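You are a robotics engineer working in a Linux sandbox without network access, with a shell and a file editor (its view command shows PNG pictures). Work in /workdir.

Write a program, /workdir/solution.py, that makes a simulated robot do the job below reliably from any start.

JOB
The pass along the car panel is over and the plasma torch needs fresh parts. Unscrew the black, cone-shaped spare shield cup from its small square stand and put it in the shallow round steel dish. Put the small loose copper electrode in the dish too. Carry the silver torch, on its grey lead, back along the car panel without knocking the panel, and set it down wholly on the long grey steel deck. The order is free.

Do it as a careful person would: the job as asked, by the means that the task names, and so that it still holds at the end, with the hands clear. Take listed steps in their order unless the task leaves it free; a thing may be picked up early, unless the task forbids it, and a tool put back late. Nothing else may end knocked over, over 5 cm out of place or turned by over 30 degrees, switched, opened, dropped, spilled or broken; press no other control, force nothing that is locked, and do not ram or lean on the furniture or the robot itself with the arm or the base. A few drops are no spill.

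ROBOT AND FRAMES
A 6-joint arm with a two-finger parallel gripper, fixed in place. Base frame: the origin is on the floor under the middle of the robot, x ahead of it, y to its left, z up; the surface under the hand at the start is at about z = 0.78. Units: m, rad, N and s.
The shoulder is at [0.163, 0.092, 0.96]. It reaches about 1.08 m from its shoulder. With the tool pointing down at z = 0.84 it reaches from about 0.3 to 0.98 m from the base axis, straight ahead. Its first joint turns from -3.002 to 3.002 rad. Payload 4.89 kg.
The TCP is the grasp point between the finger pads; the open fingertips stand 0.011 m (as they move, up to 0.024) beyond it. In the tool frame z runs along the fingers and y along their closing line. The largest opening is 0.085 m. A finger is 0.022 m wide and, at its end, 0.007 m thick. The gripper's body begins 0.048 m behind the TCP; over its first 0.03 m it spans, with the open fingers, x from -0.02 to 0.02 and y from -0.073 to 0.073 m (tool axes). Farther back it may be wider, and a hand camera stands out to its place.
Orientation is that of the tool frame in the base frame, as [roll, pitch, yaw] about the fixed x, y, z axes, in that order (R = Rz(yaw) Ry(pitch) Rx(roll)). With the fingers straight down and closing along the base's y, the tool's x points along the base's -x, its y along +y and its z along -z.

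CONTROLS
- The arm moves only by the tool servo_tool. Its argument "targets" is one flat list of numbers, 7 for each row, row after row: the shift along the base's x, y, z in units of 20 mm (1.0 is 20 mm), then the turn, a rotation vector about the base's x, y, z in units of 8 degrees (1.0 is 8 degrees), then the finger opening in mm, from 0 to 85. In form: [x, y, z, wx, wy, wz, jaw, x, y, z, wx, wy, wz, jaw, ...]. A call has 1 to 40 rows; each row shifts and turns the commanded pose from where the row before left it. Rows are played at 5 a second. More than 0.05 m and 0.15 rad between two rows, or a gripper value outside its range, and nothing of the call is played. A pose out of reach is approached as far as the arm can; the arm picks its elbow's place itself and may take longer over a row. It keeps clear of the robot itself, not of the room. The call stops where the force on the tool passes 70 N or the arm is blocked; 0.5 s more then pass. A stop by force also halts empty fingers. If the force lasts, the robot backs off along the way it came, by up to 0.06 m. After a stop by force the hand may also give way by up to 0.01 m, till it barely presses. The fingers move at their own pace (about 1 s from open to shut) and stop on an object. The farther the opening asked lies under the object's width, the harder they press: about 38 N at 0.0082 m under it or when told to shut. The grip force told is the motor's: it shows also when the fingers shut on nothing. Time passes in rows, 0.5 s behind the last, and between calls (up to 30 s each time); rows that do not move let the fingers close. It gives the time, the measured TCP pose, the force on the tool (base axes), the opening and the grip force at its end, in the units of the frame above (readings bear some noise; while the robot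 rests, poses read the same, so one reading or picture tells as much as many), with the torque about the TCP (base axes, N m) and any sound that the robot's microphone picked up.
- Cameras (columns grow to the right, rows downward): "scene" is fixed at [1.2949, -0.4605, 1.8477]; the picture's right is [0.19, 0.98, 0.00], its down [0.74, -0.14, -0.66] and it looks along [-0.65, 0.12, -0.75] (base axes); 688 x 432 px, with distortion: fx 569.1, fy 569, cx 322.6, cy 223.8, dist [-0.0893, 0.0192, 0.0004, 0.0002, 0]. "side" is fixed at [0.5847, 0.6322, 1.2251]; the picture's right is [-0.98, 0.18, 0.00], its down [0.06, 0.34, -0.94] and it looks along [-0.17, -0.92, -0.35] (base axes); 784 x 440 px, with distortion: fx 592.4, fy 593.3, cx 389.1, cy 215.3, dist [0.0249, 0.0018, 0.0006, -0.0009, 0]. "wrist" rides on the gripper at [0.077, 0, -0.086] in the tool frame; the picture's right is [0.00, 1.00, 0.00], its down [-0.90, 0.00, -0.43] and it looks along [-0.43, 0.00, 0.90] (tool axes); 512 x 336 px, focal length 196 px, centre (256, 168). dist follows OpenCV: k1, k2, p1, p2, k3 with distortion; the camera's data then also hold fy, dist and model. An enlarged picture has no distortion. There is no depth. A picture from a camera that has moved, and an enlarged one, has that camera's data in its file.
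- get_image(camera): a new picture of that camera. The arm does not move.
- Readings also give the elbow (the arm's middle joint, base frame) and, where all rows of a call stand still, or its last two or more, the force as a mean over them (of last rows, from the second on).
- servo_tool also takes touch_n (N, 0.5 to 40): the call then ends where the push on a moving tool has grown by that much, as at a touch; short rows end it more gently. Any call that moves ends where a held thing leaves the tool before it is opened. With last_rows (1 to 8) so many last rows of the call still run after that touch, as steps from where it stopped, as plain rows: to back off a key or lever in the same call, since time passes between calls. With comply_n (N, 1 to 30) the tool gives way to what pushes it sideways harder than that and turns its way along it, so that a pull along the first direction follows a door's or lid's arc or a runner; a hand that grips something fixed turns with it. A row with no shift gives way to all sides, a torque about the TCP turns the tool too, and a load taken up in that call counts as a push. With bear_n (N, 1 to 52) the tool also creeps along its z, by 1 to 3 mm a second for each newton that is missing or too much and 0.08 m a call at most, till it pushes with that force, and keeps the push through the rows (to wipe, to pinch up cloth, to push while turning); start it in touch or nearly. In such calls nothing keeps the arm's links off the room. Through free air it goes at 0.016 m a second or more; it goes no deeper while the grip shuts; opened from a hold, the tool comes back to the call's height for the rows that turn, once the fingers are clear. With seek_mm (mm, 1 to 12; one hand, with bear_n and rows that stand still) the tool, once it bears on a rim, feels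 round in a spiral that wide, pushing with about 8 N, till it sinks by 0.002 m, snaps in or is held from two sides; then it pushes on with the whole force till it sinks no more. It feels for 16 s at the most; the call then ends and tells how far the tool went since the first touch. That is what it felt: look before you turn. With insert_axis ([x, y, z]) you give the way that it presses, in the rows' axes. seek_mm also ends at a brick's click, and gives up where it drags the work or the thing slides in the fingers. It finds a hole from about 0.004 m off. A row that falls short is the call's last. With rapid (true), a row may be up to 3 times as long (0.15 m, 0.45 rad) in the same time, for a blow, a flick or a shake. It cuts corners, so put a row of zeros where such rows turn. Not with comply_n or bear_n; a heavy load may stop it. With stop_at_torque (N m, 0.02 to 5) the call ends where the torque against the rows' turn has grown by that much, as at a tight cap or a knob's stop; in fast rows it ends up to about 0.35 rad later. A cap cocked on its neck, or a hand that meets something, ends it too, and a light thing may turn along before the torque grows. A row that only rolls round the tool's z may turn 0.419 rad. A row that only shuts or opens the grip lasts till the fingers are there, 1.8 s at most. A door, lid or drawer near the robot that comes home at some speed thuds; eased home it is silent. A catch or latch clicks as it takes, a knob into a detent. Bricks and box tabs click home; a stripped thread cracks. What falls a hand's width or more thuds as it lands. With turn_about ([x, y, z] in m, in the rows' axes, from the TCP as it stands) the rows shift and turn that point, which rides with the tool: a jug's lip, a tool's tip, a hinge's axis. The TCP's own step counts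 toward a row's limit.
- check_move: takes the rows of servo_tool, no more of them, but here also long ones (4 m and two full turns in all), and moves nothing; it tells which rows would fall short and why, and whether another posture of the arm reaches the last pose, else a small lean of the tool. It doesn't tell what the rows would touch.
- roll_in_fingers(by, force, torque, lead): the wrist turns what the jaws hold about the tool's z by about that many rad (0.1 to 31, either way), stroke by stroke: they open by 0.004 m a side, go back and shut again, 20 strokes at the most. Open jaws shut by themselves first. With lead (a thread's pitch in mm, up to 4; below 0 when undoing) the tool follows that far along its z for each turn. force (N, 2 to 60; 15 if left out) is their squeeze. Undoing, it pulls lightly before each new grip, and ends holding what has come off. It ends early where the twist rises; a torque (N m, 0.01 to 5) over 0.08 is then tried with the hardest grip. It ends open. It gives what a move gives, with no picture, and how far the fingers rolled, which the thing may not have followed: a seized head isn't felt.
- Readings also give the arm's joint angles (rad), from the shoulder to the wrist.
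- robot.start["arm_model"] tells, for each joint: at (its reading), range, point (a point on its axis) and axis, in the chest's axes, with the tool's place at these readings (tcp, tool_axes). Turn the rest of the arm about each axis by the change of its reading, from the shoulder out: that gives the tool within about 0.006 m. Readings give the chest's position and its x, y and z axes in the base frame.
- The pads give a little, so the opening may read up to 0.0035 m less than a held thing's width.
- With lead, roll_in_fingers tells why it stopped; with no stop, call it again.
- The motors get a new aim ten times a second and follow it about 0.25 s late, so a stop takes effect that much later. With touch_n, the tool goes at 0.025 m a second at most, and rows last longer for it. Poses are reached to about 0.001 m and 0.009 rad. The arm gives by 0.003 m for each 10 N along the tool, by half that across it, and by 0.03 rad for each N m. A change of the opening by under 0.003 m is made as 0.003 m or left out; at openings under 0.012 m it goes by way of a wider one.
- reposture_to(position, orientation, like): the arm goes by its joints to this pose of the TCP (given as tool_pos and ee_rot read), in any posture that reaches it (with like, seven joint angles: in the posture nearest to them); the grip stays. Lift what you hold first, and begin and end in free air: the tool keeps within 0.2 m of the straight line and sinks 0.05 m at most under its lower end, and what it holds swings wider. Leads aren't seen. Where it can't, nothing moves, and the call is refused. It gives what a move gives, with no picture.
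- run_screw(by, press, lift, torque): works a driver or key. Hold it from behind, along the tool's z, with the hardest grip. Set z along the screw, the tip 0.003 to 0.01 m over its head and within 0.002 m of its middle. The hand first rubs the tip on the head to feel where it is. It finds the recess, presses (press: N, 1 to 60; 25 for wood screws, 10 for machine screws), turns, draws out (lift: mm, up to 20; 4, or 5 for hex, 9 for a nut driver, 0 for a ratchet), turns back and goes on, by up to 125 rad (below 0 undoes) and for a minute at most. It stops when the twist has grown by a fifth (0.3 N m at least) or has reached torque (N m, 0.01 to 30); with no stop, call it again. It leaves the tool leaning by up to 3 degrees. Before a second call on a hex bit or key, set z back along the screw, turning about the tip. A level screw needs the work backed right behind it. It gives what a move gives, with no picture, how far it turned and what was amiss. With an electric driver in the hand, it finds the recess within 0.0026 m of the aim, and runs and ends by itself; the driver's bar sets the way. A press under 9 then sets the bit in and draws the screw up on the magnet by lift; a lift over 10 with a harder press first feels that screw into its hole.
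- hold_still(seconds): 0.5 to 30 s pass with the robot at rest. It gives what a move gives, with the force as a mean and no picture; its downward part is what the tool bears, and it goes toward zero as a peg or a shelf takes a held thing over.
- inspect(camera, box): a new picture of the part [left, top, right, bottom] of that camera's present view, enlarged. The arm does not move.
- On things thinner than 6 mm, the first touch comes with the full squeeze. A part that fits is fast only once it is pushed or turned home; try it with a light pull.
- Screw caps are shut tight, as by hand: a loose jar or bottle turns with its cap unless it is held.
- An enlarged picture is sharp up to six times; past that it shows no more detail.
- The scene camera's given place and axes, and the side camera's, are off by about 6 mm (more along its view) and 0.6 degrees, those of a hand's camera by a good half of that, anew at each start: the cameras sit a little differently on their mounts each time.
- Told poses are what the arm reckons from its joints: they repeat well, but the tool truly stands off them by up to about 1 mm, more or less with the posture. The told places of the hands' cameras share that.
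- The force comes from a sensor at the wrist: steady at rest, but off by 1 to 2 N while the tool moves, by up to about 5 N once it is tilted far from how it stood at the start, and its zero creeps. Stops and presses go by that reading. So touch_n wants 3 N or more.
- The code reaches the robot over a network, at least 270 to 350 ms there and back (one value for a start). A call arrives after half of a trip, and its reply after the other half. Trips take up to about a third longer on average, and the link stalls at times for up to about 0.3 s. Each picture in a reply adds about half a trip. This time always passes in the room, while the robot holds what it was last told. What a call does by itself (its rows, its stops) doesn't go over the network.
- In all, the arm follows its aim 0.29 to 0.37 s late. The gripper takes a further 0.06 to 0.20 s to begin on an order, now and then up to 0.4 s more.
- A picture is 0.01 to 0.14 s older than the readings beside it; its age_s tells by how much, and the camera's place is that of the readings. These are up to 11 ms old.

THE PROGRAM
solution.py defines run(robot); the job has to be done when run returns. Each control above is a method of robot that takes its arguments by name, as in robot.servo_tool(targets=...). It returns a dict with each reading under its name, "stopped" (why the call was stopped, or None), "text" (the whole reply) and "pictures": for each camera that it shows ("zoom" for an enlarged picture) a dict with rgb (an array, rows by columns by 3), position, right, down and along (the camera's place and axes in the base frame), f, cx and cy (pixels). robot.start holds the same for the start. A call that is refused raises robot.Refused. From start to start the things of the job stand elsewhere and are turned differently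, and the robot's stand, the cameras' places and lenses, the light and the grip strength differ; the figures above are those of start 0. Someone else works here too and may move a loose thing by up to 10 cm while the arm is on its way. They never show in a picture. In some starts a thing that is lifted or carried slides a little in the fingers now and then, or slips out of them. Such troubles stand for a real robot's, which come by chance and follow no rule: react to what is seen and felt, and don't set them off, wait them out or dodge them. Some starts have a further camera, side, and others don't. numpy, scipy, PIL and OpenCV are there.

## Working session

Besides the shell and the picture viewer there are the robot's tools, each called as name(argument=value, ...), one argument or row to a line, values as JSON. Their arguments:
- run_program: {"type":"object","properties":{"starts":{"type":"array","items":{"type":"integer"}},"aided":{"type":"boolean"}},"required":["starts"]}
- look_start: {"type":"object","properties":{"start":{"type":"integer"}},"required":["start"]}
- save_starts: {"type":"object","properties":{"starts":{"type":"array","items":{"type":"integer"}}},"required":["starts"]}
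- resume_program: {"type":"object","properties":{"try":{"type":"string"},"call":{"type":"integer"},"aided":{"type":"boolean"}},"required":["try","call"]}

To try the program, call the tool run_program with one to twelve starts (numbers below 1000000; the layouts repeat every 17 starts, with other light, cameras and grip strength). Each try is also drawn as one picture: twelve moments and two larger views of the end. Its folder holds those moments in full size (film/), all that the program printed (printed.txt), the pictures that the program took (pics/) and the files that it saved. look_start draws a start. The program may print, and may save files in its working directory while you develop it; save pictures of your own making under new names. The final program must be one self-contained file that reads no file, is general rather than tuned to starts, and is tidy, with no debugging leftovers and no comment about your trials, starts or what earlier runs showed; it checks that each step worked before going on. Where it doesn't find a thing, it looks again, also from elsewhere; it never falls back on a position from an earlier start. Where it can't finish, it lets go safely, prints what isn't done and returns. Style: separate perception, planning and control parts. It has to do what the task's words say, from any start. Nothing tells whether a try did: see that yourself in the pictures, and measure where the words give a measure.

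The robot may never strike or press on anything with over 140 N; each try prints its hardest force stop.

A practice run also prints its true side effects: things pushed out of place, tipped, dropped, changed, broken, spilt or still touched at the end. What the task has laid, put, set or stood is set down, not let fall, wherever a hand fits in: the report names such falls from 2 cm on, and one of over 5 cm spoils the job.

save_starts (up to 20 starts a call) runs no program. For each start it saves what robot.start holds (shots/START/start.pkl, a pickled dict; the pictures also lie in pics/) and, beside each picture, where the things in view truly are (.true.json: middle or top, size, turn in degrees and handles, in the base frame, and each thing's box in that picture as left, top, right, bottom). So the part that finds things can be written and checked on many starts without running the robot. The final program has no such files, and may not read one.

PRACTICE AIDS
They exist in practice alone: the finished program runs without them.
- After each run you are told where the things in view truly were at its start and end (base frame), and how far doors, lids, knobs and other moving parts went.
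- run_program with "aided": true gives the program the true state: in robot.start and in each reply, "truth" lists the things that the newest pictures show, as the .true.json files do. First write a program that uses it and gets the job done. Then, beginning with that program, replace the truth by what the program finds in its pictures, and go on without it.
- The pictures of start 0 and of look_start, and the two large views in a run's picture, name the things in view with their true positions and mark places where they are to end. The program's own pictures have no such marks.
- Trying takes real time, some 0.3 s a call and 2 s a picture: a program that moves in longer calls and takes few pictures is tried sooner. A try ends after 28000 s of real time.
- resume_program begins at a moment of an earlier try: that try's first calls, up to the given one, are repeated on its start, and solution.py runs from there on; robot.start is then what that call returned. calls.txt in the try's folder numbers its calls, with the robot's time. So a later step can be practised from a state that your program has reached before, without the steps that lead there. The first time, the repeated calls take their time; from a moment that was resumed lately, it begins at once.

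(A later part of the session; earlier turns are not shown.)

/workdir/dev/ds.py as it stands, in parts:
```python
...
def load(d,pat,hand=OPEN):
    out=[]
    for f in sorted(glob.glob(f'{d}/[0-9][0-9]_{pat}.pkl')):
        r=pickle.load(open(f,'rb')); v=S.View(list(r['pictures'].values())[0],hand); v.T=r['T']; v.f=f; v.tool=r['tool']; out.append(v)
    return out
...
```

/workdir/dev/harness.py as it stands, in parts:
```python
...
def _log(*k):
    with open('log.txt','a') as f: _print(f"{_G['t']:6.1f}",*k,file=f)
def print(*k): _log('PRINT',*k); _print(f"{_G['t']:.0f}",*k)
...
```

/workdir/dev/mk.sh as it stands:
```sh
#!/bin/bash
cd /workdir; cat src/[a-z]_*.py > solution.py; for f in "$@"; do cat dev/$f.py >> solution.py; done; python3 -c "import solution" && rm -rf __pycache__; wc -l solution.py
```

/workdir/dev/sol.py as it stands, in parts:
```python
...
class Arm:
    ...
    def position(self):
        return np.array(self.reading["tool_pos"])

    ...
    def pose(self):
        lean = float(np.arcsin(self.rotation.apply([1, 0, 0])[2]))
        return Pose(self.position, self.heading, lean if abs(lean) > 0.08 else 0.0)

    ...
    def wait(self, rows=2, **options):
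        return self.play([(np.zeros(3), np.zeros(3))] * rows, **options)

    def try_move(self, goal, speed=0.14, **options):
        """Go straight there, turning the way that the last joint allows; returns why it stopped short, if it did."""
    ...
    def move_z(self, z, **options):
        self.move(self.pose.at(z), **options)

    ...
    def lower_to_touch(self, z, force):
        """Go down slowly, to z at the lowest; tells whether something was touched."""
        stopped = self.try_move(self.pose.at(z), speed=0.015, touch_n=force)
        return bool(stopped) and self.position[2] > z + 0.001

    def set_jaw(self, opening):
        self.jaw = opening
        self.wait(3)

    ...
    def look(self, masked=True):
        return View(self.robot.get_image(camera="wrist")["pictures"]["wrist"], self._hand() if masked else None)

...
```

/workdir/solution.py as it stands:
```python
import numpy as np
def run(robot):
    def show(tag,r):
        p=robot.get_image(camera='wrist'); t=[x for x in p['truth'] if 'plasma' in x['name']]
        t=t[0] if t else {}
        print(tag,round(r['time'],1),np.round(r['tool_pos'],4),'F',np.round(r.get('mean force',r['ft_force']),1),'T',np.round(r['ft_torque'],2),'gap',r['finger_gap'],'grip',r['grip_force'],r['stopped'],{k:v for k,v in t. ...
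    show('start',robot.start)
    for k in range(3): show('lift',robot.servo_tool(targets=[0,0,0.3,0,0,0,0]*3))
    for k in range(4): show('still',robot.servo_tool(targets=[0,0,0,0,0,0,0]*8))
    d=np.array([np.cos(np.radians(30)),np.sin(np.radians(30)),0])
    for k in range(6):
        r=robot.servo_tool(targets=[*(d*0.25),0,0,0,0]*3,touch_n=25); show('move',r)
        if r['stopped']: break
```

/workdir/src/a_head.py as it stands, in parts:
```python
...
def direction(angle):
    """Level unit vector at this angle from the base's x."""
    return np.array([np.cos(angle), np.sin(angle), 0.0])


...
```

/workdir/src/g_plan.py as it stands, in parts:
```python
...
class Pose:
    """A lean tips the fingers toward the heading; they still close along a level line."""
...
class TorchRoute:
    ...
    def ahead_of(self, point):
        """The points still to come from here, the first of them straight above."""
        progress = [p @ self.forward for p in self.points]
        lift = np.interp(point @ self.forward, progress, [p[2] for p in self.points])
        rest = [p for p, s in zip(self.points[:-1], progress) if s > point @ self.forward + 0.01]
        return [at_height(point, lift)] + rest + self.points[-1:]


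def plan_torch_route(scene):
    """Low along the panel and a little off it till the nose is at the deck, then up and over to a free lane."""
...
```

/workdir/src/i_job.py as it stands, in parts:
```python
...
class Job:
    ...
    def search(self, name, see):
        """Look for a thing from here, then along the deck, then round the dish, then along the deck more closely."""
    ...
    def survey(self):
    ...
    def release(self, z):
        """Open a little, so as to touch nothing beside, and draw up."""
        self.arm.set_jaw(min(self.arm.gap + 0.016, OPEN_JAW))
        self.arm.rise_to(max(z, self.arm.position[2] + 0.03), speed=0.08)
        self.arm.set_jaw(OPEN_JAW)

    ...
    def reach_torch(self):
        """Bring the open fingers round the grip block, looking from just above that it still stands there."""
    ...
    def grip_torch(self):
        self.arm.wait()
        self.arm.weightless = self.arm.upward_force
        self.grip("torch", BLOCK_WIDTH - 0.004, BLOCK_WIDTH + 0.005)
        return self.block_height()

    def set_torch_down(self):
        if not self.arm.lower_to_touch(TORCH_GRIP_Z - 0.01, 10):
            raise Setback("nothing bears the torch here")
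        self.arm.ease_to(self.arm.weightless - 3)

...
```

resume_program(
  try="035_start2012",
  call=146,
  aided=true,
)

```text
start 2012: the program ran to its end; ended at 362 s after 27 calls; force stops 0; side effects: torch is still touched; picture: runs/037_start2012/film.png
truly, at the start (base frame, m): left cup stand middle [0.646, -0.132, 0.797], turned 135.0 degrees; spare shield cup middle [0.646, -0.132, 0.84], turned 135.0 degrees; steel parts dish middle [0.75, -0.026, 0.801], turned -51.0 degrees; spare electrode middle [0.706, 0.174, 0.785], turned 0.0 degrees; plasma torch middle [0.298, -0.636, 0.871], turned 133.0 degrees; steel deck top [1.138, -0.502, 0.78], turned 135.0 degrees; near right strap nut middle [0.598, -0.465, 0.812], turned 135.0 degrees; near right strap middle [0.625, -0.466, 0.805], turned to -0.0 degrees (shut 0.0, open 50.0); tape measure middle [0.592, 0.105, 0.813], turned -145.0 degrees
truly, at the end (base frame, m): left cup stand middle [0.646, -0.132, 0.797], turned 135.0 degrees; spare shield cup middle [0.742, -0.043, 0.831], turned 114.0 degrees; steel parts dish middle [0.75, -0.026, 0.801], turned -51.0 degrees; spare electrode middle [0.751, 0.009, 0.799], turned -1.0 degrees; plasma torch middle [0.777, -0.253, 0.885], turned 122.0 degrees; steel deck top [1.138, -0.502, 0.78], turned 135.0 degrees; shield cup middle [0.874, -0.193, 0.825], turned 122.0 degrees; near right strap middle [0.625, -0.466, 0.805], turned to 0.0 degrees (shut 0.0, open 50.0); near right strap nut middle [0.598, -0.465, 0.812], turned 135.0 degrees; tape measure middle [0.592, 0.105, 0.813], turned -145.0 degrees
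truly, parts that move: near right strap turns from 0 (shut) to 50 (open) degrees: -0 at the start, -0 to -0 on the way, 0 at the end
start 331.2 [ 0.6935 -0.3013  0.9424] F [ 1.3 -2.6  0.6] T [-0.15 -0.08  0.22] gap 0.0363 grip 19.7 None {'centre': [0.711, -0.291, 0.872], 'tilt': 90}
lift 333.4 [ 0.6922 -0.3002  0.9565] F [ -2.9  -2.3 -15.7] T [-0.18 -0.25  0.32] gap 0.0355 grip 20.2 None {'centre': [0.71, -0.29, 0.884], 'tilt': 89}
lift 335.4 [ 0.6923 -0.2998  0.9744] F [ -3.3  -2.2 -17.1] T [-0.12 -0.27  0.17] gap 0.0359 grip 19.9 None {'centre': [0.711, -0.289, 0.897], 'tilt': 87}
lift 337.4 [ 0.6926 -0.3     0.993 ] F [ -2.6  -1.7 -17.2] T [-0.14 -0.24  0.19] gap 0.0359 grip 19.4 None {'centre': [0.71, -0.29, 0.905], 'tilt': 85}
still 340.4 [ 0.6926 -0.2999  0.9932] F [ -2.6  -1.7 -16.4] T [-0.19 -0.12  0.16] gap 0.0359 grip 20.1 None {'centre': [0.71, -0.29, 0.904], 'tilt': 85}
still 343.3 [ 0.6926 -0.2999  0.9932] F [ -2.6  -1.7 -16.4] T [-0.22 -0.13  0.16] gap 0.0359 grip 19.8 None {'centre': [0.71, -0.29, 0.904], 'tilt': 85}
still 346.3 [ 0.6926 -0.2999  0.9932] F [ -2.6  -1.6 -16.4] T [-0.21 -0.08  0.16] gap 0.0359 grip 19.8 None {'centre': [0.71, -0.29, 0.904], 'tilt': 85}
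still 349.3 [ 0.6926 -0.2999  0.9932] F [ -2.5  -1.6 -16.4] T [-0.21 -0.12  0.16] gap 0.0359 grip 20.0 None {'centre': [0.71, -0.29, 0.904], 'tilt': 85}
move 351.3 [ 0.705  -0.2928  0.9936] F [ -3.4  -2.  -16.3] T [-0.16 -0.06  0.11] gap 0.0359 grip 19.3 None {'centre': [0.72, -0.284, 0.899], 'tilt': 86}
move 353.3 [ 0.7181 -0.2854  0.9934] F [ -3.7  -2.2 -15.9] T [-0.13 -0.09  0.07] gap 0.0359 grip 20.1 None {'centre': [0.731, -0.279, 0.894], 'tilt': 87}
move 355.3 [ 0.7305 -0.2781  0.994 ] F [ -3.7  -2.  -16.5] T [-0.1  -0.02  0.04] gap 0.0359 grip 20.2 None {'centre': [0.742, -0.272, 0.892], 'tilt': 87}
move 357.3 [ 0.7435 -0.27    0.9931] F [ -4.1  -1.9 -16.3] T [-0.06 -0.04  0.  ] gap 0.0359 grip 20.1 None {'centre': [0.752, -0.267, 0.886], 'tilt': 88}
move 359.3 [ 0.7565 -0.263   0.9932] F [ -4.1  -2.1 -16.1] T [-0.01 -0.01 -0.02] gap 0.0359 grip 19.6 None {'centre': [0.765, -0.26, 0.886], 'tilt': 89}
move 361.3 [ 0.7695 -0.2553  0.993 ] F [ -4.3  -2.1 -16.3] T [ 0.   -0.05 -0.03] gap 0.0359 grip 19.5 None {'centre': [0.777, -0.253, 0.885], 'tilt': 89}
```

```bash
cd /workdir && python3 - <<'EOF'
import glob,re
rows=[]
for f in sorted(glob.glob('runs/*/log.txt')):
    L=open(f).read().split('\n')
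    idx=[i for i,l in enumerate(L) if l.strip().endswith('grip_torch')]
    if not idx: continue
    i=idx[0]; tcp=None; grip=None; hs=[]; fz=[]; end=''
    for l in L[i+1:]:
        m=re.search(r'\. \d+ .*?\(([-\d.]+),([-\d.]+),([-\d.]+)\) h\S+ \[(.*?)\].*gap ([\d.]+) ([\d.]+)',l)
        if m:
            tcp=float(m[3]); 
            if grip is None and float(m[6])>10: grip=float(m[6])
            if grip: fz.append(float(m[4].split(',')[2]))
            if 'left the tool' in l: end='LEFT'; break
        m=re.search(r'find_block.*true \(([-\d.]+),([-\d.]+),([-\d.]+)\)',l)
        if m and tcp: hs.append(round(1000*(tcp-float(m[3]))))
        if 'set_torch_down' in l or 'let_go' in l: end=l.split()[-1]; break
    if hs: rows.append((grip,f.split('/')[1],[h-hs[0] for h in hs],min(fz),end))
for r in sorted(rows,key=lambda r:r[0] or 0): print(*r)
EOF
```

```text
19.7 026_start74 [0, 0, 0, 0, 0, -1, 7, 13, 14] -18.4 set_torch_down
21.4 022_start16 [0, 0, 0, 0, 0] -17.6 let_go
22.0 014_start16 [0, 0, -1, 5, 5, 4, 8, 12, 12] -18.7 set_torch_down
22.4 018_start28 [0, 0, -1, -1, 0, -1, -1, 2, 7] -18.1 set_torch_down
22.6 018_start36 [0, 0, -1, 0, -1, -1, 0, 4, 3] -17.8 set_torch_down
23.1 027_start11 [0, -1, 1, 0, 0, -1, 5, 7, 9] -17.7 set_torch_down
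23.5 015_start27 [0, 0, 0, -1, -1, -2, 0, 4, 4] -18.3 set_torch_down
23.7 015_start30 [0, -2, -1, -1, -1, -2, 0, 4, 4] -17.0 set_torch_down
24.5 021_start54 [0, -1, 0, -1, -1, -1, 0, 8, 8] -17.0 set_torch_down
24.9 026_start63 [0, -1, 0, 0, -1, -1, -1, 3, 3] -17.9 set_torch_down
25.8 021_start61 [0, -3, -1, 0, -1, -2, -1, 3, 3] -18.4 set_torch_down
26.7 022_start7 [0, -2, -1, -1, 5, 5] -18.2 let_go
26.8 014_start7 [0, -1, 0, 0, 0, -1, 0, 10, 10] -18.1 set_torch_down
27.1 015_start7 [0, -1, 0, -1, 0, -1, -1, 2, 2] -17.7 set_torch_down
27.1 026_start77 [0, -2, 0, -1, 0, -1, 0, 5, 5] -17.9 set_torch_down
27.6 018_start42 [0, 1, 0, 0, -1, -1, -1, 4, 4] -17.6 set_torch_down
28.1 022_start4 [0, -1, -1, -1, -1, -1] -17.7 let_go
28.3 027_start4 [0, 0, -1, -1, 0, -1, 3, 5, 4] -17.9 set_torch_down
28.8 018_start35 [0, -1, -1, -2, -2, -2, -2, 2, 2] -18.4 set_torch_down
28.8 026_start75 [0, -1, 4, 4, 4, 2, 4, 6, 6] -18.1 set_torch_down
29.4 014_start22 [0, -1, -1, -1, -1, -1, -1, 1, 1] -17.9 set_torch_down
29.4 015_start22 [0, -3, -1, -1, -1, -2, -1, 1, 2] -18.7 set_torch_down
29.5 021_start62 [0, -1, -1, -1, -1, -2, -1, 2, 2] -17.3 set_torch_down
29.6 014_start18 [0, -2, 1, 0, -1, 0, -1, 3, 3] -18.4 set_torch_down
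30.0 018_start41 [0, 1, -1, 0, 0, 0, -1, 3, 3] -17.8 set_torch_down
30.0 021_start53 [0, -2, -2, -1, -1, -1, -2, 0, 0] -17.9 set_torch_down
30.5 021_start56 [0, 0, 0, 0, 0, -1, 0, 0, 1] -19.0 set_torch_down
30.8 014_start19 [0, 0, -1, -1, -1, -1, -1, 1, 2] -18.5 set_torch_down
31.1 026_start76 [0, -2, -1, -1, -1, -2, -1, 3, 3] -18.2 set_torch_down
31.6 018_start39 [0, -1, -1, -1, -1, -2, -2, 2, 2] -17.2 set_torch_down
31.8 026_start90 [0, 0, -1, 0, 6, 4, 4, 12, 13] -18.0 set_torch_down
31.9 014_start24 [0, -1, -1, 4, 3, 4, 4, 12, 12] -18.0 set_torch_down
32.4 021_start57 [0, -1, 0, -1, -1, -1, -1, 6, 5] -17.6 set_torch_down
32.5 014_start23 [0, -1, 1, 1, 0, 0, 1, 3, 3] -18.4 set_torch_down
33.2 026_start73 [0, -1, -1, -1, -1, -1, -1, 2, 2] -17.6 set_torch_down
33.4 015_start32 [0, 0, -1, 0, -1, -1, -1, 1, 2] -18.3 set_torch_down
33.6 026_start65 [0, -1, 0, -1, -1, -1, -1, 0, 0] -17.7 set_torch_down
33.6 027_start15 [0, 22] 0.33 set_torch_down
34.5 013_start20 [0, 21] 1.48 set_torch_down
34.6 018_start37 [0, -1, -1, -1, -1, -1, -1, 2, 2] -17.7 set_torch_down
34.7 015_start31 [0, -2, 3, 10, 14, 13, 17, 18, 19] -17.8 set_torch_down
34.9 026_start107 [0, -2, -1, -1, -1, -2, -2, 0, 1] -18.1 set_torch_down
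35.0 014_start20 [0, -2, 0, 0, 0, -1, -1, 1, 1] -17.3 set_torch_down
35.1 022_start15 [0, -4, 1, 1, 1] -18.2 let_go
36.3 021_start55 [0, -2, -1, -1, -1, 1, 0, 3, 2] -18.3 set_torch_down
37.0 018_start43 [0, -1, -1, -1, 6, 6, 6, 7, 8] -18.0 set_torch_down
37.6 026_start67 [0, 0, -1, 0, 0, -2, -1, 1, 2] -17.5 set_torch_down
37.9 014_start0 [0, 1, 0, 0, 0, -1, -1, 1, 1] -17.2 set_torch_down
37.9 015_start29 [0, 0, 0, -1, -1, 0, -1, 2, 2] -17.8 set_torch_down
38.0 021_start51 [0, 0, 0, -1, -1, -2, -2, 1, 0] -18.3 set_torch_down
38.2 027_start0 [0, 0, -1, 0, 0, -1, 3, 4, 4] -16.9 set_torch_down
38.4 013_start0 [0, -2, -1, -1, -1, -2, -2, 0, 0] -16.9 set_torch_down
38.4 022_start0 [0, 1, 0, 0, 0, 0] -17.2 let_go
38.5 018_start45 [0, 0, 0, 1, 0, 0, -1, 8, 9] -18.2 set_torch_down
39.1 021_start58 [0, 0, 0, -1, 8, 7, 7, 9, 12] -18.1 set_torch_down
39.4 013_start9 [0, -1, 0, -1, -1, -1, -1, 0, 0] -17.8 set_torch_down
39.6 015_start9 [0, 0, 0, -1, -1, 0, -1, 0, 0] -18.0 set_torch_down
39.7 021_start60 [0, -1, -1, -1, -2, -2, -2, 1, 1] -18.1 set_torch_down
39.7 022_start9 [0, -2, 0, 0, 0, -1] -18.2 let_go
39.8 018_start38 [0, -1, 0, 0, -1, 0, 0, 1, 6] -18.6 set_torch_down
40.1 027_start9 [0, -1, 0, 0, 0, 0, 3, 4, 5] -18.0 set_torch_down
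40.3 022_start2 [0, 0, 0, 1, 1, 0] -18.2 let_go
40.5 021_start52 [0, 0, 0, 0, 0, -1, 0, 1, 0] -17.6 set_torch_down
40.5 021_start59 [0, -1, 0, -1, -1, -1, -1, -1, -1] -17.8 set_torch_down
40.8 015_start33 [0, 0, 0, 0, -1, -1, -1, 0, 0] -18.0 set_torch_down
41.0 018_start40 [0, 0, 0, 0, -1, 0, 3, 4, 9] -18.3 set_torch_down
42.1 018_start34 [0, -2, 0, -1, -1, -1, 0, 0, -1] -18.0 set_torch_down
42.6 026_start66 [0, 0, 0, 0, 0, -1, -1, 0, 1] -18.0 set_torch_down
42.8 022_start13 [0, -1, 0, 0, 0] -18.7 let_go
43.6 013_start5 [0, 0, -1, -1, 3, 2, 3, 3, 3] -18.0 set_torch_down
43.7 015_start26 [0, 0, 2, 1, 0, 0, 0, 1, 0] -18.1 set_torch_down
43.8 027_start5 [0, 0, 0, 0, -1, 5, 6, 8, 11] -17.7 set_torch_down
44.1 014_start5 [0, -2, 3, 3, 3, 2, 6, 7, 7] -18.3 set_torch_down
44.2 015_start5 [0, 0, -1, 0, 0, 0, -1, -1, 0] -18.3 set_torch_down
45.1 026_start64 [0, 1, 0, 0, 0, -1, 0, 0, -1] -17.4 set_torch_down
```

```bash
cd /workdir && sed -n 1,60p dev/harness.py | cut -c1-250
```

```text
# ======== dev harness ========
import time as _time, pickle as _pickle, functools as _ft, traceback as _tb
_print=print
_T={}; _G={'n':0,'o':None,'t':0}
_U=np.array([1,-1,0])/2**.5; _V=np.array([1,1,0])/2**.5
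def _log(*k):
    with open('log.txt','a') as f: _print(f"{_G['t']:6.1f}",*k,file=f)
def print(*k): _log('PRINT',*k); _print(f"{_G['t']:.0f}",*k)
def _uv(p):
    p=np.array(p,float)-(_G['o'] if _G['o'] is not None else 0); return f'({p@_U:.3f},{p@_V:.3f},{p[2]:.4f})'
_NAMES={'electrode':'spare electrode','dish':'steel parts dish','cup':'spare shield cup','stand':'left cup stand','torch':'plasma torch'}
class _Robot:
    def __init__(s,r):
        s._r=r; s.start=r.start; s.Refused=r.Refused; s._upd(r.start); s.last=r.start
        if 'plasma torch' in _T: _G['o']=np.array(_T['plasma torch']['centre'])*[1,1,0]+[0.1057,0.6007,0]
    def _upd(s,r):
        for t in r.get('truth',[]): _T[t['name']]=t
    def __getattr__(s,name):
        def call(**kw):
            r=getattr(s._r,name)(**kw); s._upd(r)
            if 'tool_pos' in r:
                _G['t']=r['time']; s.last=r
                ex=[x for x in r['text'].split('\n') if x.split(':')[0] not in ('time','tool_pos','ee_rot','ft_force','ft_torque','finger_gap','grip_force','joint angles','elbow','chest position','chest axes','mean force',"joints allow a turn about t
                h=np.degrees(bearing(Rotation.from_euler('xyz',r['ee_rot']).apply([1,0,0])))
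                _log('   .',len(kw.get('targets',[]))//7,{k:v for k,v in kw.items() if k!='targets'} or '',_uv(r['tool_pos']),f'h{h:.0f}',r.get('mean force',r['ft_force']),'tz',r['ft_torque'][2],'gap',r['finger_gap'],r['grip_force'],[e[:130] for e in
            else:
                _G['n']+=1; _log('   pic',_G['n'],name)
                _pickle.dump(dict(pictures=r['pictures'],T=dict(_T),gap=s.last['finger_gap'],tool=(np.array(s.last['tool_pos']),Rotation.from_euler('xyz',s.last['ee_rot']).as_matrix())),open(f"{_G['n']:02d}_p.pkl",'wb'))
            return r
        return call
def _desc(x,key=None):
    if isinstance(x,(Sighting,Cup)):
        c=x.centre; s=_uv(c)+(f' a{np.degrees(x.angle):.0f}' if isinstance(x,Sighting) else ' up' if x.upright else f' lying{np.degrees(bearing(x.axis)):.0f}')+f' s{x.score:.2f}'
        t=_T.get(_NAMES.get(key))
        if t:
            tc=np.array(t['centre'])-(.021*direction(np.radians(t['yaw']-90)) if key=='torch' else 0); s+=f" err{level_distance(tc,c)*1e3:.1f} [true {_uv(t['centre'])} y{t['yaw']} t{t['tilt']}]"
        return s
    if isinstance(x,Pose): return _uv(x.position)+f' h{np.degrees(x.heading):.0f}'
    if isinstance(x,Nudge): return f'{x.kind} {np.linalg.norm(x.shift):.3f} '+_uv(x.start.position)+' -> '+_uv(x.result.point(0.0375))
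    if isinstance(x,TorchRoute): return ' '.join(_uv(p) for p in x.points)
    if isinstance(x,Deck): return _uv(x.end)+f' {np.degrees(x.angle):.1f}'
    if isinstance(x,np.ndarray): return str(x.shape)
    return str(x)[:100]
def _wrap(f,key):
    @_ft.wraps(f)
    def g(*a,**k):
        t=_time.process_time(); r=f(*a,**k); _log(' ',f.__name__,_desc(r,key),f'{_time.process_time()-t:.1f}s'); return r
    return g
for _n,_k in dict(find_dish='dish',find_stand='stand',find_cup='cup',find_electrode='electrode',find_torch='torch',find_block='torch',find_deck=None,fit_deck_edges=None,find_clutter=None,plan_electrode_grasp=None,plan_cup_grasp=None,plan_cup_nudge=No
    globals()[_n]=_wrap(globals()[_n],_k)
def _wrapm(f):
    def g(s,*a,**k):
        _log(f.__name__,*[x for x in a if isinstance(x,str)]); return f(s,*a,**k)
    return g
for _n in ('survey','search','check_dish','let_go','put_in_dish','move_electrode','locate_cup','grip_cup','nudge_cup','comes_off','move_cup','move_torch','check_torch','grip_torch','set_torch_down'):
    if hasattr(Job,_n): setattr(Job,_n,_wrapm(getattr(Job,_n)))
_run=run
def run(robot):
```

```bash
cd /workdir && cat > dev/tcar.py <<'EOF'


def _tcar(robot):
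    job=Job(robot); arm=job.arm; job.survey(); sc=job.scene
    job.reach_torch(); route=plan_torch_route(sc); arm.wait(4)
    F0=np.array(arm.reading.get('mean force',arm.reading['ft_force'])); T0=np.array(arm.reading['ft_torque'])
    job.grip_torch()
    def st(tag):
        arm.wait(2); r=arm.reading; arm.look(); t=_T['plasma torch']; h=arm.heading
        R=np.array([direction(h),direction(h+np.pi/2),UP])
        F=R@(np.array(r.get('mean force',r['ft_force']))-F0); T=R@(np.array(r['ft_torque'])-T0); o=R@(np.array(t['centre'])-arm.position)*1e3
        _log('ST',tag,_uv(arm.position),f'h{np.degrees(h):.0f}','F',F.round(1),'T',T.round(2),'gap',r['finger_gap'],r['grip_force'],'off',o.round(0),'yaw',t['yaw']-90,'tilt',t['tilt'])
    st('grip')
    for i,p in enumerate(route.ahead_of(arm.position)):
        a=arm.position; b=p+TORCH_GRIP_Z*UP; n=int(np.ceil(np.linalg.norm(b-a)/(0.03 if i>3 else 0.2)))
        for k in range(n):
            if arm.try_move(Pose(a+(b-a)*(k+1)/n,route.heading),speed=0.04 if i==0 else 0.14,touch_n=25): _log('ST stopped'); return
            st(f'{i}.{k}')
    job.set_torch_down(); st('down'); arm.set_jaw(TORCH_JAW); st('open'); job.release(1.1); st('end')
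_run=_tcar
EOF
dev/mk.sh harness tcar
```

```text
1806 solution.py
```

run_program(
  starts=[2012,74],
  aided=true,
)

```text
start 2012: the program ran to its end; ended at 135 s after 76 calls; force stops 0; side effects: none; picture: runs/038_start2012/film.png
truly, at the start (base frame, m): left cup stand middle [0.646, -0.132, 0.797], turned 135.0 degrees; spare shield cup middle [0.646, -0.132, 0.84], turned 135.0 degrees; steel parts dish middle [0.75, -0.026, 0.801], turned -51.0 degrees; spare electrode middle [0.706, 0.174, 0.785], turned 0.0 degrees; plasma torch middle [0.298, -0.636, 0.871], turned 133.0 degrees; steel deck top [1.138, -0.502, 0.78], turned 135.0 degrees; near right strap nut middle [0.598, -0.465, 0.812], turned 135.0 degrees; near right strap middle [0.625, -0.466, 0.805], turned to -0.0 degrees (shut 0.0, open 50.0); tape measure middle [0.592, 0.105, 0.813], turned -145.0 degrees
truly, at the end (base frame, m): left cup stand middle [0.646, -0.132, 0.797], turned 135.0 degrees; spare shield cup middle [0.646, -0.132, 0.84], turned 135.0 degrees; steel parts dish middle [0.75, -0.026, 0.801], turned -51.0 degrees; spare electrode middle [0.706, 0.174, 0.785], turned 0.0 degrees; plasma torch middle [0.688, -0.3, 0.871], turned 126.0 degrees; steel deck top [1.138, -0.502, 0.78], turned 135.0 degrees; shield cup middle [0.779, -0.234, 0.809], turned 126.0 degrees; near right strap middle [0.625, -0.466, 0.805], turned to 0.0 degrees (shut 0.0, open 50.0); near right strap nut middle [0.598, -0.465, 0.812], turned 135.0 degrees
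truly, parts that move: near right strap turns from 0 (shut) to 50 (open) degrees: -0 at the start, -0 to -0 on the way, 0 at the end

start 74: the program ran to its end; ended at 181 s after 104 calls; force stops 0; side effects: none; picture: runs/038_start74/film.png
truly, at the start (base frame, m): left cup stand middle [0.646, -0.132, 0.797], turned 135.0 degrees; spare shield cup middle [0.646, -0.132, 0.84], turned 135.0 degrees; steel parts dish middle [0.75, -0.026, 0.801], turned -51.0 degrees; spare electrode middle [0.706, 0.174, 0.785], turned 0.0 degrees; plasma torch middle [0.298, -0.636, 0.871], turned 133.0 degrees; steel deck top [1.138, -0.502, 0.78], turned 135.0 degrees; tape measure middle [0.592, 0.105, 0.813], turned -145.0 degrees
truly, at the end (base frame, m): left cup stand middle [0.646, -0.132, 0.797], turned 135.0 degrees; spare shield cup middle [0.646, -0.132, 0.84], turned 135.0 degrees; steel parts dish middle [0.75, -0.026, 0.801], turned -51.0 degrees; spare electrode middle [0.706, 0.174, 0.785], turned 0.0 degrees; plasma torch middle [0.834, -0.219, 0.872], turned 123.0 degrees; steel deck top [1.138, -0.502, 0.78], turned 135.0 degrees; shield cup middle [0.929, -0.159, 0.81], turned 123.0 degrees; near right strap middle [0.625, -0.466, 0.805], turned to -0.0 degrees (shut 0.0, open 50.0); near right strap nut middle [0.598, -0.465, 0.812], turned 135.0 degrees
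truly, parts that move: near right strap turns from 0 (shut) to 50 (open) degrees: -0 at the start, -0 to -0 on the way, -0 at the end
```

```bash
cd /workdir && for d in runs/038_*; do echo $d; grep " ST\|plan_torch" $d/log.txt | cut -c8-200; done
```

```text
runs/038_start2012
  plan_torch_route (0.319,-0.470,0.0180) (0.319,-0.348,0.0180) (0.319,-0.197,0.0180) (0.319,-0.167,0.0560) (0.379,-0.056,0.0560) (0.439,0.078,0.0560) (0.439,0.163,0.0560) 0.0s
ST grip (0.350,-0.520,0.9412) h43 F [0.  1.9 0. ] T [0.06 0.01 0.07] gap 0.0359 19.5 off [ 21.   1. -70.] yaw 44.0 tilt 90
ST 0.0 (0.350,-0.521,0.9598) h43 F [ -1.1   0.8 -15.3] T [ 0.08  0.02 -0.29] gap 0.0359 19.5 off [ 22.   0. -71.] yaw 42.0 tilt 89
ST 1.0 (0.319,-0.469,0.9605) h43 F [ -1.2  -0.4 -15.6] T [-0.05 -0.1   0.07] gap 0.0355 19.8 off [ 24.  -0. -70.] yaw 43.0 tilt 87
ST 2.0 (0.319,-0.349,0.9596) h43 F [ -1.    0.  -15.7] T [-0.12 -0.04  0.06] gap 0.0355 19.7 off [ 25.   1. -71.] yaw 43.0 tilt 86
ST 3.0 (0.318,-0.197,0.9605) h43 F [ -2.   -0.1 -16.4] T [-0.05  0.01  0.04] gap 0.0355 19.7 off [ 24.   0. -70.] yaw 43.0 tilt 86
ST 4.0 (0.318,-0.183,0.9793) h43 F [ -1.8  -0.1 -17.4] T [-0.12  0.    0.09] gap 0.0359 20.0 off [ 27.  -0. -71.] yaw 43.0 tilt 84
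ST 4.1 (0.318,-0.167,0.9977) h43 F [ -1.8  -0.  -17.8] T [-0.17 -0.01  0.09] gap 0.0359 19.4 off [ 27.   1. -74.] yaw 43.0 tilt 83
ST 5.0 (0.331,-0.145,0.9979) h43 F [ -2.   -0.  -17.6] T [-0.14  0.02  0.09] gap 0.0359 20.1 off [ 26.  -0. -81.] yaw 43.0 tilt 82
ST 5.1 (0.342,-0.123,0.9975) h43 F [ -2.    0.5 -17.2] T [-0.03  0.08 -0.05] gap 0.0359 20.3 off [ 24.   0. -83.] yaw 43.0 tilt 83
ST 5.2 (0.355,-0.101,0.9977) h43 F [ -2.1   0.8 -16.9] T [-0.04  0.02 -0.11] gap 0.0359 19.4 off [ 23.  -0. -86.] yaw 43.0 tilt 85
ST 5.3 (0.367,-0.078,0.9986) h42 F [ -2.7   1.5 -17.1] T [ 0.15  0.08 -0.31] gap 0.0359 19.7 off [ 18.   1. -96.] yaw 42.0 tilt 86
ST 5.4 (0.379,-0.057,0.9980) h43 F [ -3.3   2.7 -16.1] T [ 0.16  0.13 -0.44] gap 0.0363 19.8 off [  11.    5. -108.] yaw 42.0 tilt 88
ST 6.0 (0.390,-0.030,0.9977) h43 F [ -4.4   3.  -15.8] T [ 0.18  0.06 -0.46] gap 0.0363 19.8 off [   6.    6. -109.] yaw 42.0 tilt 91
ST 6.1 (0.403,-0.002,0.9981) h43 F [ -4.3   2.1 -15.2] T [ 0.16  0.11 -0.44] gap 0.0363 20.3 off [   4.    4. -110.] yaw 42.0 tilt 92
ST 6.2 (0.414,0.024,0.9972) h43 F [ -4.5   2.6 -15.7] T [ 0.13  0.1  -0.53] gap 0.0363 19.8 off [   4.    6. -110.] yaw 41.0 tilt 92
ST stopped
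runs/038_start74
  plan_torch_route (0.319,-0.472,0.0180) (0.319,-0.350,0.0180) (0.319,-0.198,0.0180) (0.319,-0.168,0.0560) (0.379,-0.057,0.0560) (0.439,0.078,0.0560) (0.439,0.163,0.0560) 0.0s
ST grip (0.348,-0.522,0.9420) h42 F [0.1 1.3 0.7] T [-0.11  0.03  0.07] gap 0.0359 20.3 off [ 22.   0. -71.] yaw 43.0 tilt 90
ST 0.0 (0.349,-0.522,0.9592) h41 F [ -0.7   1.8 -15.5] T [-0.17 -0.01 -0.17] gap 0.0356 19.3 off [ 23.  -1. -71.] yaw 41.0 tilt 89
ST 1.0 (0.319,-0.473,0.9607) h42 F [ -1.2   0.3 -16. ] T [-0.2  -0.12  0.11] gap 0.0356 19.9 off [ 26.  -2. -71.] yaw 42.0 tilt 87
ST 2.0 (0.318,-0.350,0.9604) h42 F [ -1.5  -0.1 -16. ] T [-0.14 -0.11  0.09] gap 0.0356 19.8 off [ 26.  -1. -71.] yaw 42.0 tilt 86
ST 3.0 (0.318,-0.197,0.9593) h42 F [ -2.4   0.3 -16.7] T [-0.19 -0.05  0.08] gap 0.0356 20.2 off [ 26.  -1. -71.] yaw 42.0 tilt 86
ST 4.0 (0.319,-0.182,0.9788) h42 F [ -1.9   0.1 -18.1] T [-0.22 -0.08  0.1 ] gap 0.0356 20.2 off [ 28.  -1. -71.] yaw 42.0 tilt 85
ST 4.1 (0.319,-0.168,0.9978) h42 F [ -1.7   0.6 -18. ] T [-0.29 -0.05  0.08] gap 0.0359 20.1 off [ 29.  -1. -71.] yaw 42.0 tilt 84
ST 5.0 (0.330,-0.146,0.9982) h42 F [ -1.7   0.9 -18.2] T [-0.34 -0.    0.09] gap 0.0359 19.7 off [ 29.  -1. -71.] yaw 42.0 tilt 83
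ST 5.1 (0.343,-0.123,0.9978) h42 F [ -2.   -0.  -18.4] T [-0.17  0.01  0.11] gap 0.0359 19.6 off [ 29.  -1. -71.] yaw 42.0 tilt 83
ST 5.2 (0.354,-0.101,0.9978) h42 F [ -2.9   1.7 -17.6] T [-0.21  0.   -0.02] gap 0.0359 19.7 off [ 29.  -1. -71.] yaw 42.0 tilt 83
ST 5.3 (0.366,-0.079,0.9977) h41 F [ -2.7   3.4 -18.7] T [ 0.07 -0.05 -0.39] gap 0.0359 19.3 off [ 30.   1. -72.] yaw 41.0 tilt 82
ST 5.4 (0.379,-0.057,0.9980) h42 F [ -2.7   2.3 -18. ] T [ 0.14  0.08 -0.38] gap 0.0359 19.5 off [ 29.  -0. -72.] yaw 41.0 tilt 84
ST 6.0 (0.391,-0.030,0.9977) h42 F [ -3.3   2.3 -17.7] T [-0.02  0.08 -0.32] gap 0.0359 20.1 off [ 27.  -1. -75.] yaw 42.0 tilt 86
ST 6.1 (0.402,-0.003,0.9982) h42 F [ -4.1   2.6 -17.9] T [ 0.09  0.07 -0.45] gap 0.0359 20.1 off [ 26.  -0. -75.] yaw 41.0 tilt 87
ST 6.2 (0.415,0.024,0.9973) h41 F [ -4.1   3.  -18.5] T [ 0.16  0.12 -0.56] gap 0.0364 19.9 off [ 25.  -0. -75.] yaw 40.0 tilt 88
ST 6.3 (0.427,0.051,0.9975) h42 F [ -4.7   3.9 -18.4] T [ 0.13  0.03 -0.58] gap 0.0369 19.2 off [ 23.  -1. -77.] yaw 40.0 tilt 89
ST 6.4 (0.438,0.078,0.9984) h42 F [ -5.    4.  -18.2] T [ 0.15  0.11 -0.61] gap 0.0372 19.7 off [ 21.  -1. -77.] yaw 39.0 tilt 90
ST 7.0 (0.438,0.106,0.9988) h42 F [ -5.3   3.1 -18.2] T [ 0.14  0.07 -0.48] gap 0.0372 19.7 off [ 21.  -1. -78.] yaw 39.0 tilt 91
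ST 7.1 (0.439,0.135,0.9979) h42 F [ -3.9   3.3 -18.5] T [ 0.12  0.05 -0.53] gap 0.0369 20.2 off [ 22.  -1. -78.] yaw 39.0 tilt 90
ST 7.2 (0.439,0.163,0.9973) h42 F [ -4.2   3.4 -18. ] T [ 0.06  0.04 -0.49] gap 0.0369 20.5 off [ 21.  -1. -78.] yaw 39.0 tilt 90
ST down (0.438,0.163,0.9536) h42 F [-4.7  5.6 -3. ] T [ 0.45  0.12 -0.65] gap 0.0377 19.7 off [ 17.  -1. -81.] yaw 38.0 tilt 94
ST open (0.438,0.162,0.9540) h41 F [ 0.5 -0.1  0. ] T [ 0.03  0.03 -0.02] gap 0.0699 0.2 off [ 12.   4. -82.] yaw 33.0 tilt 90
ST end (0.439,0.163,1.1005) h43 F [-0.1  0.3 -0.1] T [-0.03 -0.01 -0.01] gap 0.0848 0.1 off [  11.    5. -229.] yaw 33.0 tilt 90
```

```bash
cd /workdir && grep -n "" runs/038_start2012/log.txt | sed -n '/plan_torch_route/,+1p' | cut -c1-200; grep -B8 "plan_torch_route" runs/038_start2012/log.txt | cut -c1-150; sed -n 20,36p runs/038_start2012/calls.txt | tr '\n' ';'; ls shots | head -30 | tr '\n' ' '
```

```text
41:  62.3   plan_torch_route (0.319,-0.470,0.0180) (0.319,-0.348,0.0180) (0.319,-0.197,0.0180) (0.319,-0.167,0.0560) (0.379,-0.056,0.0560) (0.439,0.078,0.0560) (0.439,0.163,0.0560) 0.0s
42:  64.0    . 4  (0.350,-0.520,0.9410) h43 [-0.35, -0.13, 0.58] tz 0.02 gap 0.0706 0.0 
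  51.1    . 3  (0.350,-0.522,1.1203) h134 [-0.1, -0.1, -0.2] tz 0.0 gap 0.085 0.1 
  51.1    pic 10 get_image
  51.1   find_torch (0.349,-0.520,0.0000) a43 s0.61 err1.1 [true (0.350,-0.500,0.8710) y133.0 t90] 2.2s
  57.3    . 13  (0.349,-0.519,1.0427) h43 [-0.5, 0.0, 0.0] tz 0.01 gap 0.0706 0.2 
  57.3    pic 11 get_image
  57.3   find_block (0.352,-0.520,0.9620) a43 s0.84 err2.8 [true (0.350,-0.500,0.8710) y133.0 t90] 0.0s
  59.1    . 2  (0.350,-0.520,0.9975) h43 [-0.4, 0.1, 0.4] tz -0.01 gap 0.0706 0.1 
  62.3    . 2 {'touch_n': 6} (0.350,-0.520,0.9412) h43 [-0.5, -0.1, 0.6] tz 0.01 gap 0.0706 0.1 
  62.3   plan_torch_route (0.319,-0.470,0.0180) (0.319,-0.348,0.0180) (0.319,-0.197,0.0180) (0.319,-0.167,0.0560) (0.379,-0.056,0.0560) (0.439,0.078,0
20 49.1 s servo_tool;21 49.5 s get_image;22 51.1 s servo_tool;23 51.4 s get_image;24 57.3 s servo_tool;25 57.6 s get_image;26 59.1 s servo_tool;27 62.3 s servo_tool;28 64.0 s servo_tool;29 65.3 s servo_tool;30 67.5 s servo_tool;31 67.8 s get_image;32 70.2 s servo_tool;33 70.5 s get_image;34 72.3 s servo_tool;35 73.7 s servo_tool;36 74.0 s get_image;0 1 10 11 12 13 14 15 16 2 3 4 5 6 7 8 9 
```

save_starts(
  starts=[2012],
)

```text
shots/2012: start.pkl, pics/000_scene.true.json, pics/000_wrist.true.json, pics/000_side.true.json
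```

```bash
cd /workdir && cat > dev/texp.py <<'EOF'


def _texp(robot,DEPTH=0.02,FOLLOW=0.0,HIGH=0.056,LEAN=0.0,STEP=0.03,SPEED=0.14):
    now=robot.start; robot.start=_pickle.load(open('/workdir/shots/2012/start.pkl','rb')); arm=Arm(robot); arm.reading=now; arm.jaw=TORCH_JAW
    _G['o']=np.array([0.298+0.1057,-0.636+0.6007,0]); W=lambda u,v,z: _G['o']+u*_U+v*_V+z*UP
    GZ=BLOCK_TOP_Z-DEPTH; H=arm.heading
    _print('stop',arm.try_move(arm.pose.at(GZ),touch_n=6),arm.position[2]); arm.wait(4)
    F0=np.array(arm.reading.get('mean force',arm.reading['ft_force'])); T0=np.array(arm.reading['ft_torque'])
    arm.set_jaw(0); T=[0,0,0]
    def st(tag):
        arm.wait(2); r=arm.reading; arm.look(); t=_T['plasma torch']; h=arm.heading
        R=np.array([direction(h),direction(h+np.pi/2),UP])
        F=R@(np.array(r.get('mean force',r['ft_force']))-F0); T[:]=R@(np.array(r['ft_torque'])-T0); o=R@(np.array(t['centre'])-arm.position)*1e3
        _print(tag,_uv(arm.position),f'h{np.degrees(h):.0f}','F',F.round(1),'T',np.round(T,2),'gap',r['finger_gap'],'off',o.round(0),'y',t['yaw']-90,'t',t['tilt'])
    st('grip')
    pts=[(0.35,-0.52,0.018),(0.319,-0.470,0.0180),(0.319,-0.197,0.0180),(0.319,-0.167,HIGH),(0.379,-0.056,HIGH),(0.439,0.078,HIGH),(0.439,0.163,HIGH)]
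    for i,p in enumerate(pts):
        a=arm.position; b=W(*p)+GZ*UP; n=int(np.ceil(np.linalg.norm(b-a)/(STEP if i>3 else 0.4)))
        for k in range(n):
            if i>3: H+=np.clip(FOLLOW*T[2],-0.1,0.1)
            if arm.try_move(Pose(a+(b-a)*(k+1)/n,H),speed=0.04 if i==0 else SPEED,touch_n=25): _print('stopped',arm.reading['stopped'][:60]); return
            if i<4 or k%2==0 or FOLLOW: st(f'{i}.{k}')
    arm.lower_to_touch(GZ-0.01,10); arm.set_jaw(TORCH_JAW); st('open'); arm.move_z(1.1)
EOF
cat > dev/tx.sh <<'EOF'
#!/bin/bash
cd /workdir; dev/mk.sh harness texp >/dev/null; echo "_run=lambda r:_texp(r,$1)" >> solution.py
EOF
chmod +x dev/tx.sh; dev/tx.sh "DEPTH=0.034"
```

```text
(no output)
```

resume_program(
  try="038_start2012",
  call=26,
  aided=true,
)

```text
start 2012: the program ran to its end; ended at 81 s after 12 calls; force stops 0; side effects: none; picture: runs/040_start2012/film.png
truly, at the start (base frame, m): left cup stand middle [0.646, -0.132, 0.797], turned 135.0 degrees; spare shield cup middle [0.646, -0.132, 0.84], turned 135.0 degrees; steel parts dish middle [0.75, -0.026, 0.801], turned -51.0 degrees; spare electrode middle [0.706, 0.174, 0.785], turned 0.0 degrees; plasma torch middle [0.298, -0.636, 0.871], turned 133.0 degrees; steel deck top [1.138, -0.502, 0.78], turned 135.0 degrees; near right strap nut middle [0.598, -0.465, 0.812], turned 135.0 degrees; near right strap middle [0.625, -0.466, 0.805], turned to -0.0 degrees (shut 0.0, open 50.0); tape measure middle [0.592, 0.105, 0.813], turned -145.0 degrees
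truly, at the end (base frame, m): left cup stand middle [0.646, -0.132, 0.797], turned 135.0 degrees; spare shield cup middle [0.646, -0.132, 0.84], turned 135.0 degrees; steel parts dish middle [0.75, -0.026, 0.801], turned -51.0 degrees; spare electrode middle [0.706, 0.174, 0.785], turned 0.0 degrees; plasma torch middle [0.29, -0.616, 0.871], turned 134.0 degrees; steel deck top [1.138, -0.502, 0.78], turned 135.0 degrees; shield cup middle [0.371, -0.538, 0.808], turned 134.0 degrees; near right strap nut middle [0.598, -0.465, 0.812], turned 135.0 degrees; near right strap middle [0.625, -0.466, 0.805], turned to -0.0 degrees (shut 0.0, open 50.0)
truly, parts that move: near right strap turns from 0 (shut) to 50 (open) degrees: -0 at the start, -0 to -0 on the way, -0 at the end
stop None 0.9272
grip (0.349,-0.520,0.9277) h43 F [-0.   0.1 -0.4] T [-0.02  0.03  0.02] gap 0.0402 off [ 21.   0. -57.] y 43.0 t 90
0.0 (0.351,-0.520,0.9457) h43 F [  0.5   0.8 -13.4] T [-0.05  0.   -0.19] gap 0.0359 off [ 20.   1. -73.] y 42.0 t 91
1.0 (0.321,-0.476,0.9527) h43 F [-16.2  -2.7  -2.1] T [-0.66  0.06 -0.07] gap 0.0386 off [ -4.  -9. -77.] y 43.0 t 97
stopped stopped in row 2: the held thing left the tool; the commande
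```

```bash
cd /workdir && dev/tx.sh "DEPTH=0.02,FOLLOW=0.3"
```

```text
(no output)
```

resume_program(
  try="038_start2012",
  call=26,
  aided=true,
)

```text
start 2012: the program ran to its end; ended at 143 s after 54 calls; force stops 0; side effects: none; picture: runs/041_start2012/film.png
truly, at the start (base frame, m): left cup stand middle [0.646, -0.132, 0.797], turned 135.0 degrees; spare shield cup middle [0.646, -0.132, 0.84], turned 135.0 degrees; steel parts dish middle [0.75, -0.026, 0.801], turned -51.0 degrees; spare electrode middle [0.706, 0.174, 0.785], turned 0.0 degrees; plasma torch middle [0.298, -0.636, 0.871], turned 133.0 degrees; steel deck top [1.138, -0.502, 0.78], turned 135.0 degrees; near right strap nut middle [0.598, -0.465, 0.812], turned 135.0 degrees; near right strap middle [0.625, -0.466, 0.805], turned to -0.0 degrees (shut 0.0, open 50.0); tape measure middle [0.592, 0.105, 0.813], turned -145.0 degrees
truly, at the end (base frame, m): left cup stand middle [0.646, -0.132, 0.797], turned 135.0 degrees; spare shield cup middle [0.646, -0.132, 0.84], turned 135.0 degrees; steel parts dish middle [0.75, -0.026, 0.801], turned -51.0 degrees; spare electrode middle [0.706, 0.174, 0.785], turned 0.0 degrees; plasma torch middle [0.818, -0.253, 0.872], turned 118.0 degrees; steel deck top [1.138, -0.502, 0.78], turned 135.0 degrees; shield cup middle [0.919, -0.202, 0.81], turned 118.0 degrees; near right strap middle [0.625, -0.466, 0.805], turned to 0.0 degrees (shut 0.0, open 50.0); near right strap nut middle [0.598, -0.465, 0.812], turned 135.0 degrees
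truly, parts that move: near right strap turns from 0 (shut) to 50 (open) degrees: -0 at the start, -0 to -0 on the way, 0 at the end
stop None 0.9413
grip (0.350,-0.520,0.9411) h43 F [ 0.1  2.4 -0.4] T [0.02 0.01 0.08] gap 0.0359 off [ 21.   0. -70.] y 44.0 t 90
0.0 (0.351,-0.521,0.9595) h43 F [ -1.7   0.9 -15.4] T [ 0.09 -0.05 -0.29] gap 0.0359 off [ 22.   0. -70.] y 42.0 t 89
1.0 (0.319,-0.470,0.9602) h43 F [ -1.   -0.4 -15.8] T [-0.07 -0.04  0.07] gap 0.0355 off [ 24.  -0. -70.] y 43.0 t 87
2.0 (0.319,-0.197,0.9609) h43 F [ -2.    0.4 -16.3] T [-0.13 -0.03  0.04] gap 0.0355 off [ 24.  -0. -71.] y 43.0 t 86
3.0 (0.319,-0.167,0.9983) h43 F [ -2.    0.1 -17.7] T [-0.17 -0.08  0.09] gap 0.0359 off [ 26.  -1. -74.] y 43.0 t 83
4.0 (0.331,-0.145,0.9975) h45 F [ -2.1   0.  -17.6] T [-0.13 -0.06  0.08] gap 0.0359 off [ 27.   0. -75.] y 45.0 t 83
4.1 (0.343,-0.122,0.9985) h45 F [ -2.1   0.7 -17.5] T [ 0.    0.01 -0.11] gap 0.0359 off [ 25.  -1. -78.] y 45.0 t 84
4.2 (0.354,-0.100,0.9974) h44 F [ -2.6   1.4 -16.8] T [ 0.07  0.06 -0.19] gap 0.0359 off [ 23.   1. -83.] y 44.0 t 85
4.3 (0.367,-0.078,0.9983) h41 F [ -3.1   1.1 -16.9] T [ 0.04  0.1  -0.15] gap 0.0359 off [ 18.   1. -94.] y 41.0 t 86
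4.4 (0.379,-0.057,0.9984) h38 F [ -3.1   0.7 -16.7] T [ 0.01  0.07 -0.09] gap 0.0359 off [  14.   -0. -102.] y 38.0 t 87
5.0 (0.391,-0.030,0.9982) h37 F [ -3.5   1.4 -16.6] T [ 0.09  0.09 -0.17] gap 0.0359 off [  12.    0. -104.] y 37.0 t 88
5.1 (0.403,-0.003,0.9982) h34 F [ -3.6   1.  -16. ] T [-0.    0.16 -0.04] gap 0.0359 off [  11.   -0. -104.] y 34.0 t 89
5.2 (0.416,0.025,0.9983) h33 F [ -3.6   0.9 -16.1] T [-0.03  0.1  -0.06] gap 0.0359 off [  10.   -1. -105.] y 33.0 t 90
5.3 (0.426,0.051,0.9977) h32 F [ -4.2   1.2 -15.7] T [ 0.08  0.11 -0.03] gap 0.0359 off [   9.   -0. -107.] y 32.0 t 90
5.4 (0.439,0.078,0.9975) h32 F [ -4.3   1.3 -16.7] T [-0.02  0.05 -0.09] gap 0.0359 off [   8.   -1. -109.] y 31.0 t 90
6.0 (0.439,0.107,0.9988) h30 F [ -3.8   0.4 -16.6] T [ 0.03  0.11 -0.01] gap 0.0359 off [   8.   -3. -111.] y 30.0 t 90
6.1 (0.439,0.134,0.9971) h30 F [ -4.5   0.5 -16.6] T [ 0.06  0.05 -0.02] gap 0.0359 off [   7.   -3. -111.] y 30.0 t 91
stopped stopped in row 2: the held thing left the tool; the commande
```

```bash
cd /workdir && dev/tx.sh "DEPTH=0.02,FOLLOW=0.0,SPEED=0.025"
```

```text
(no output)
```

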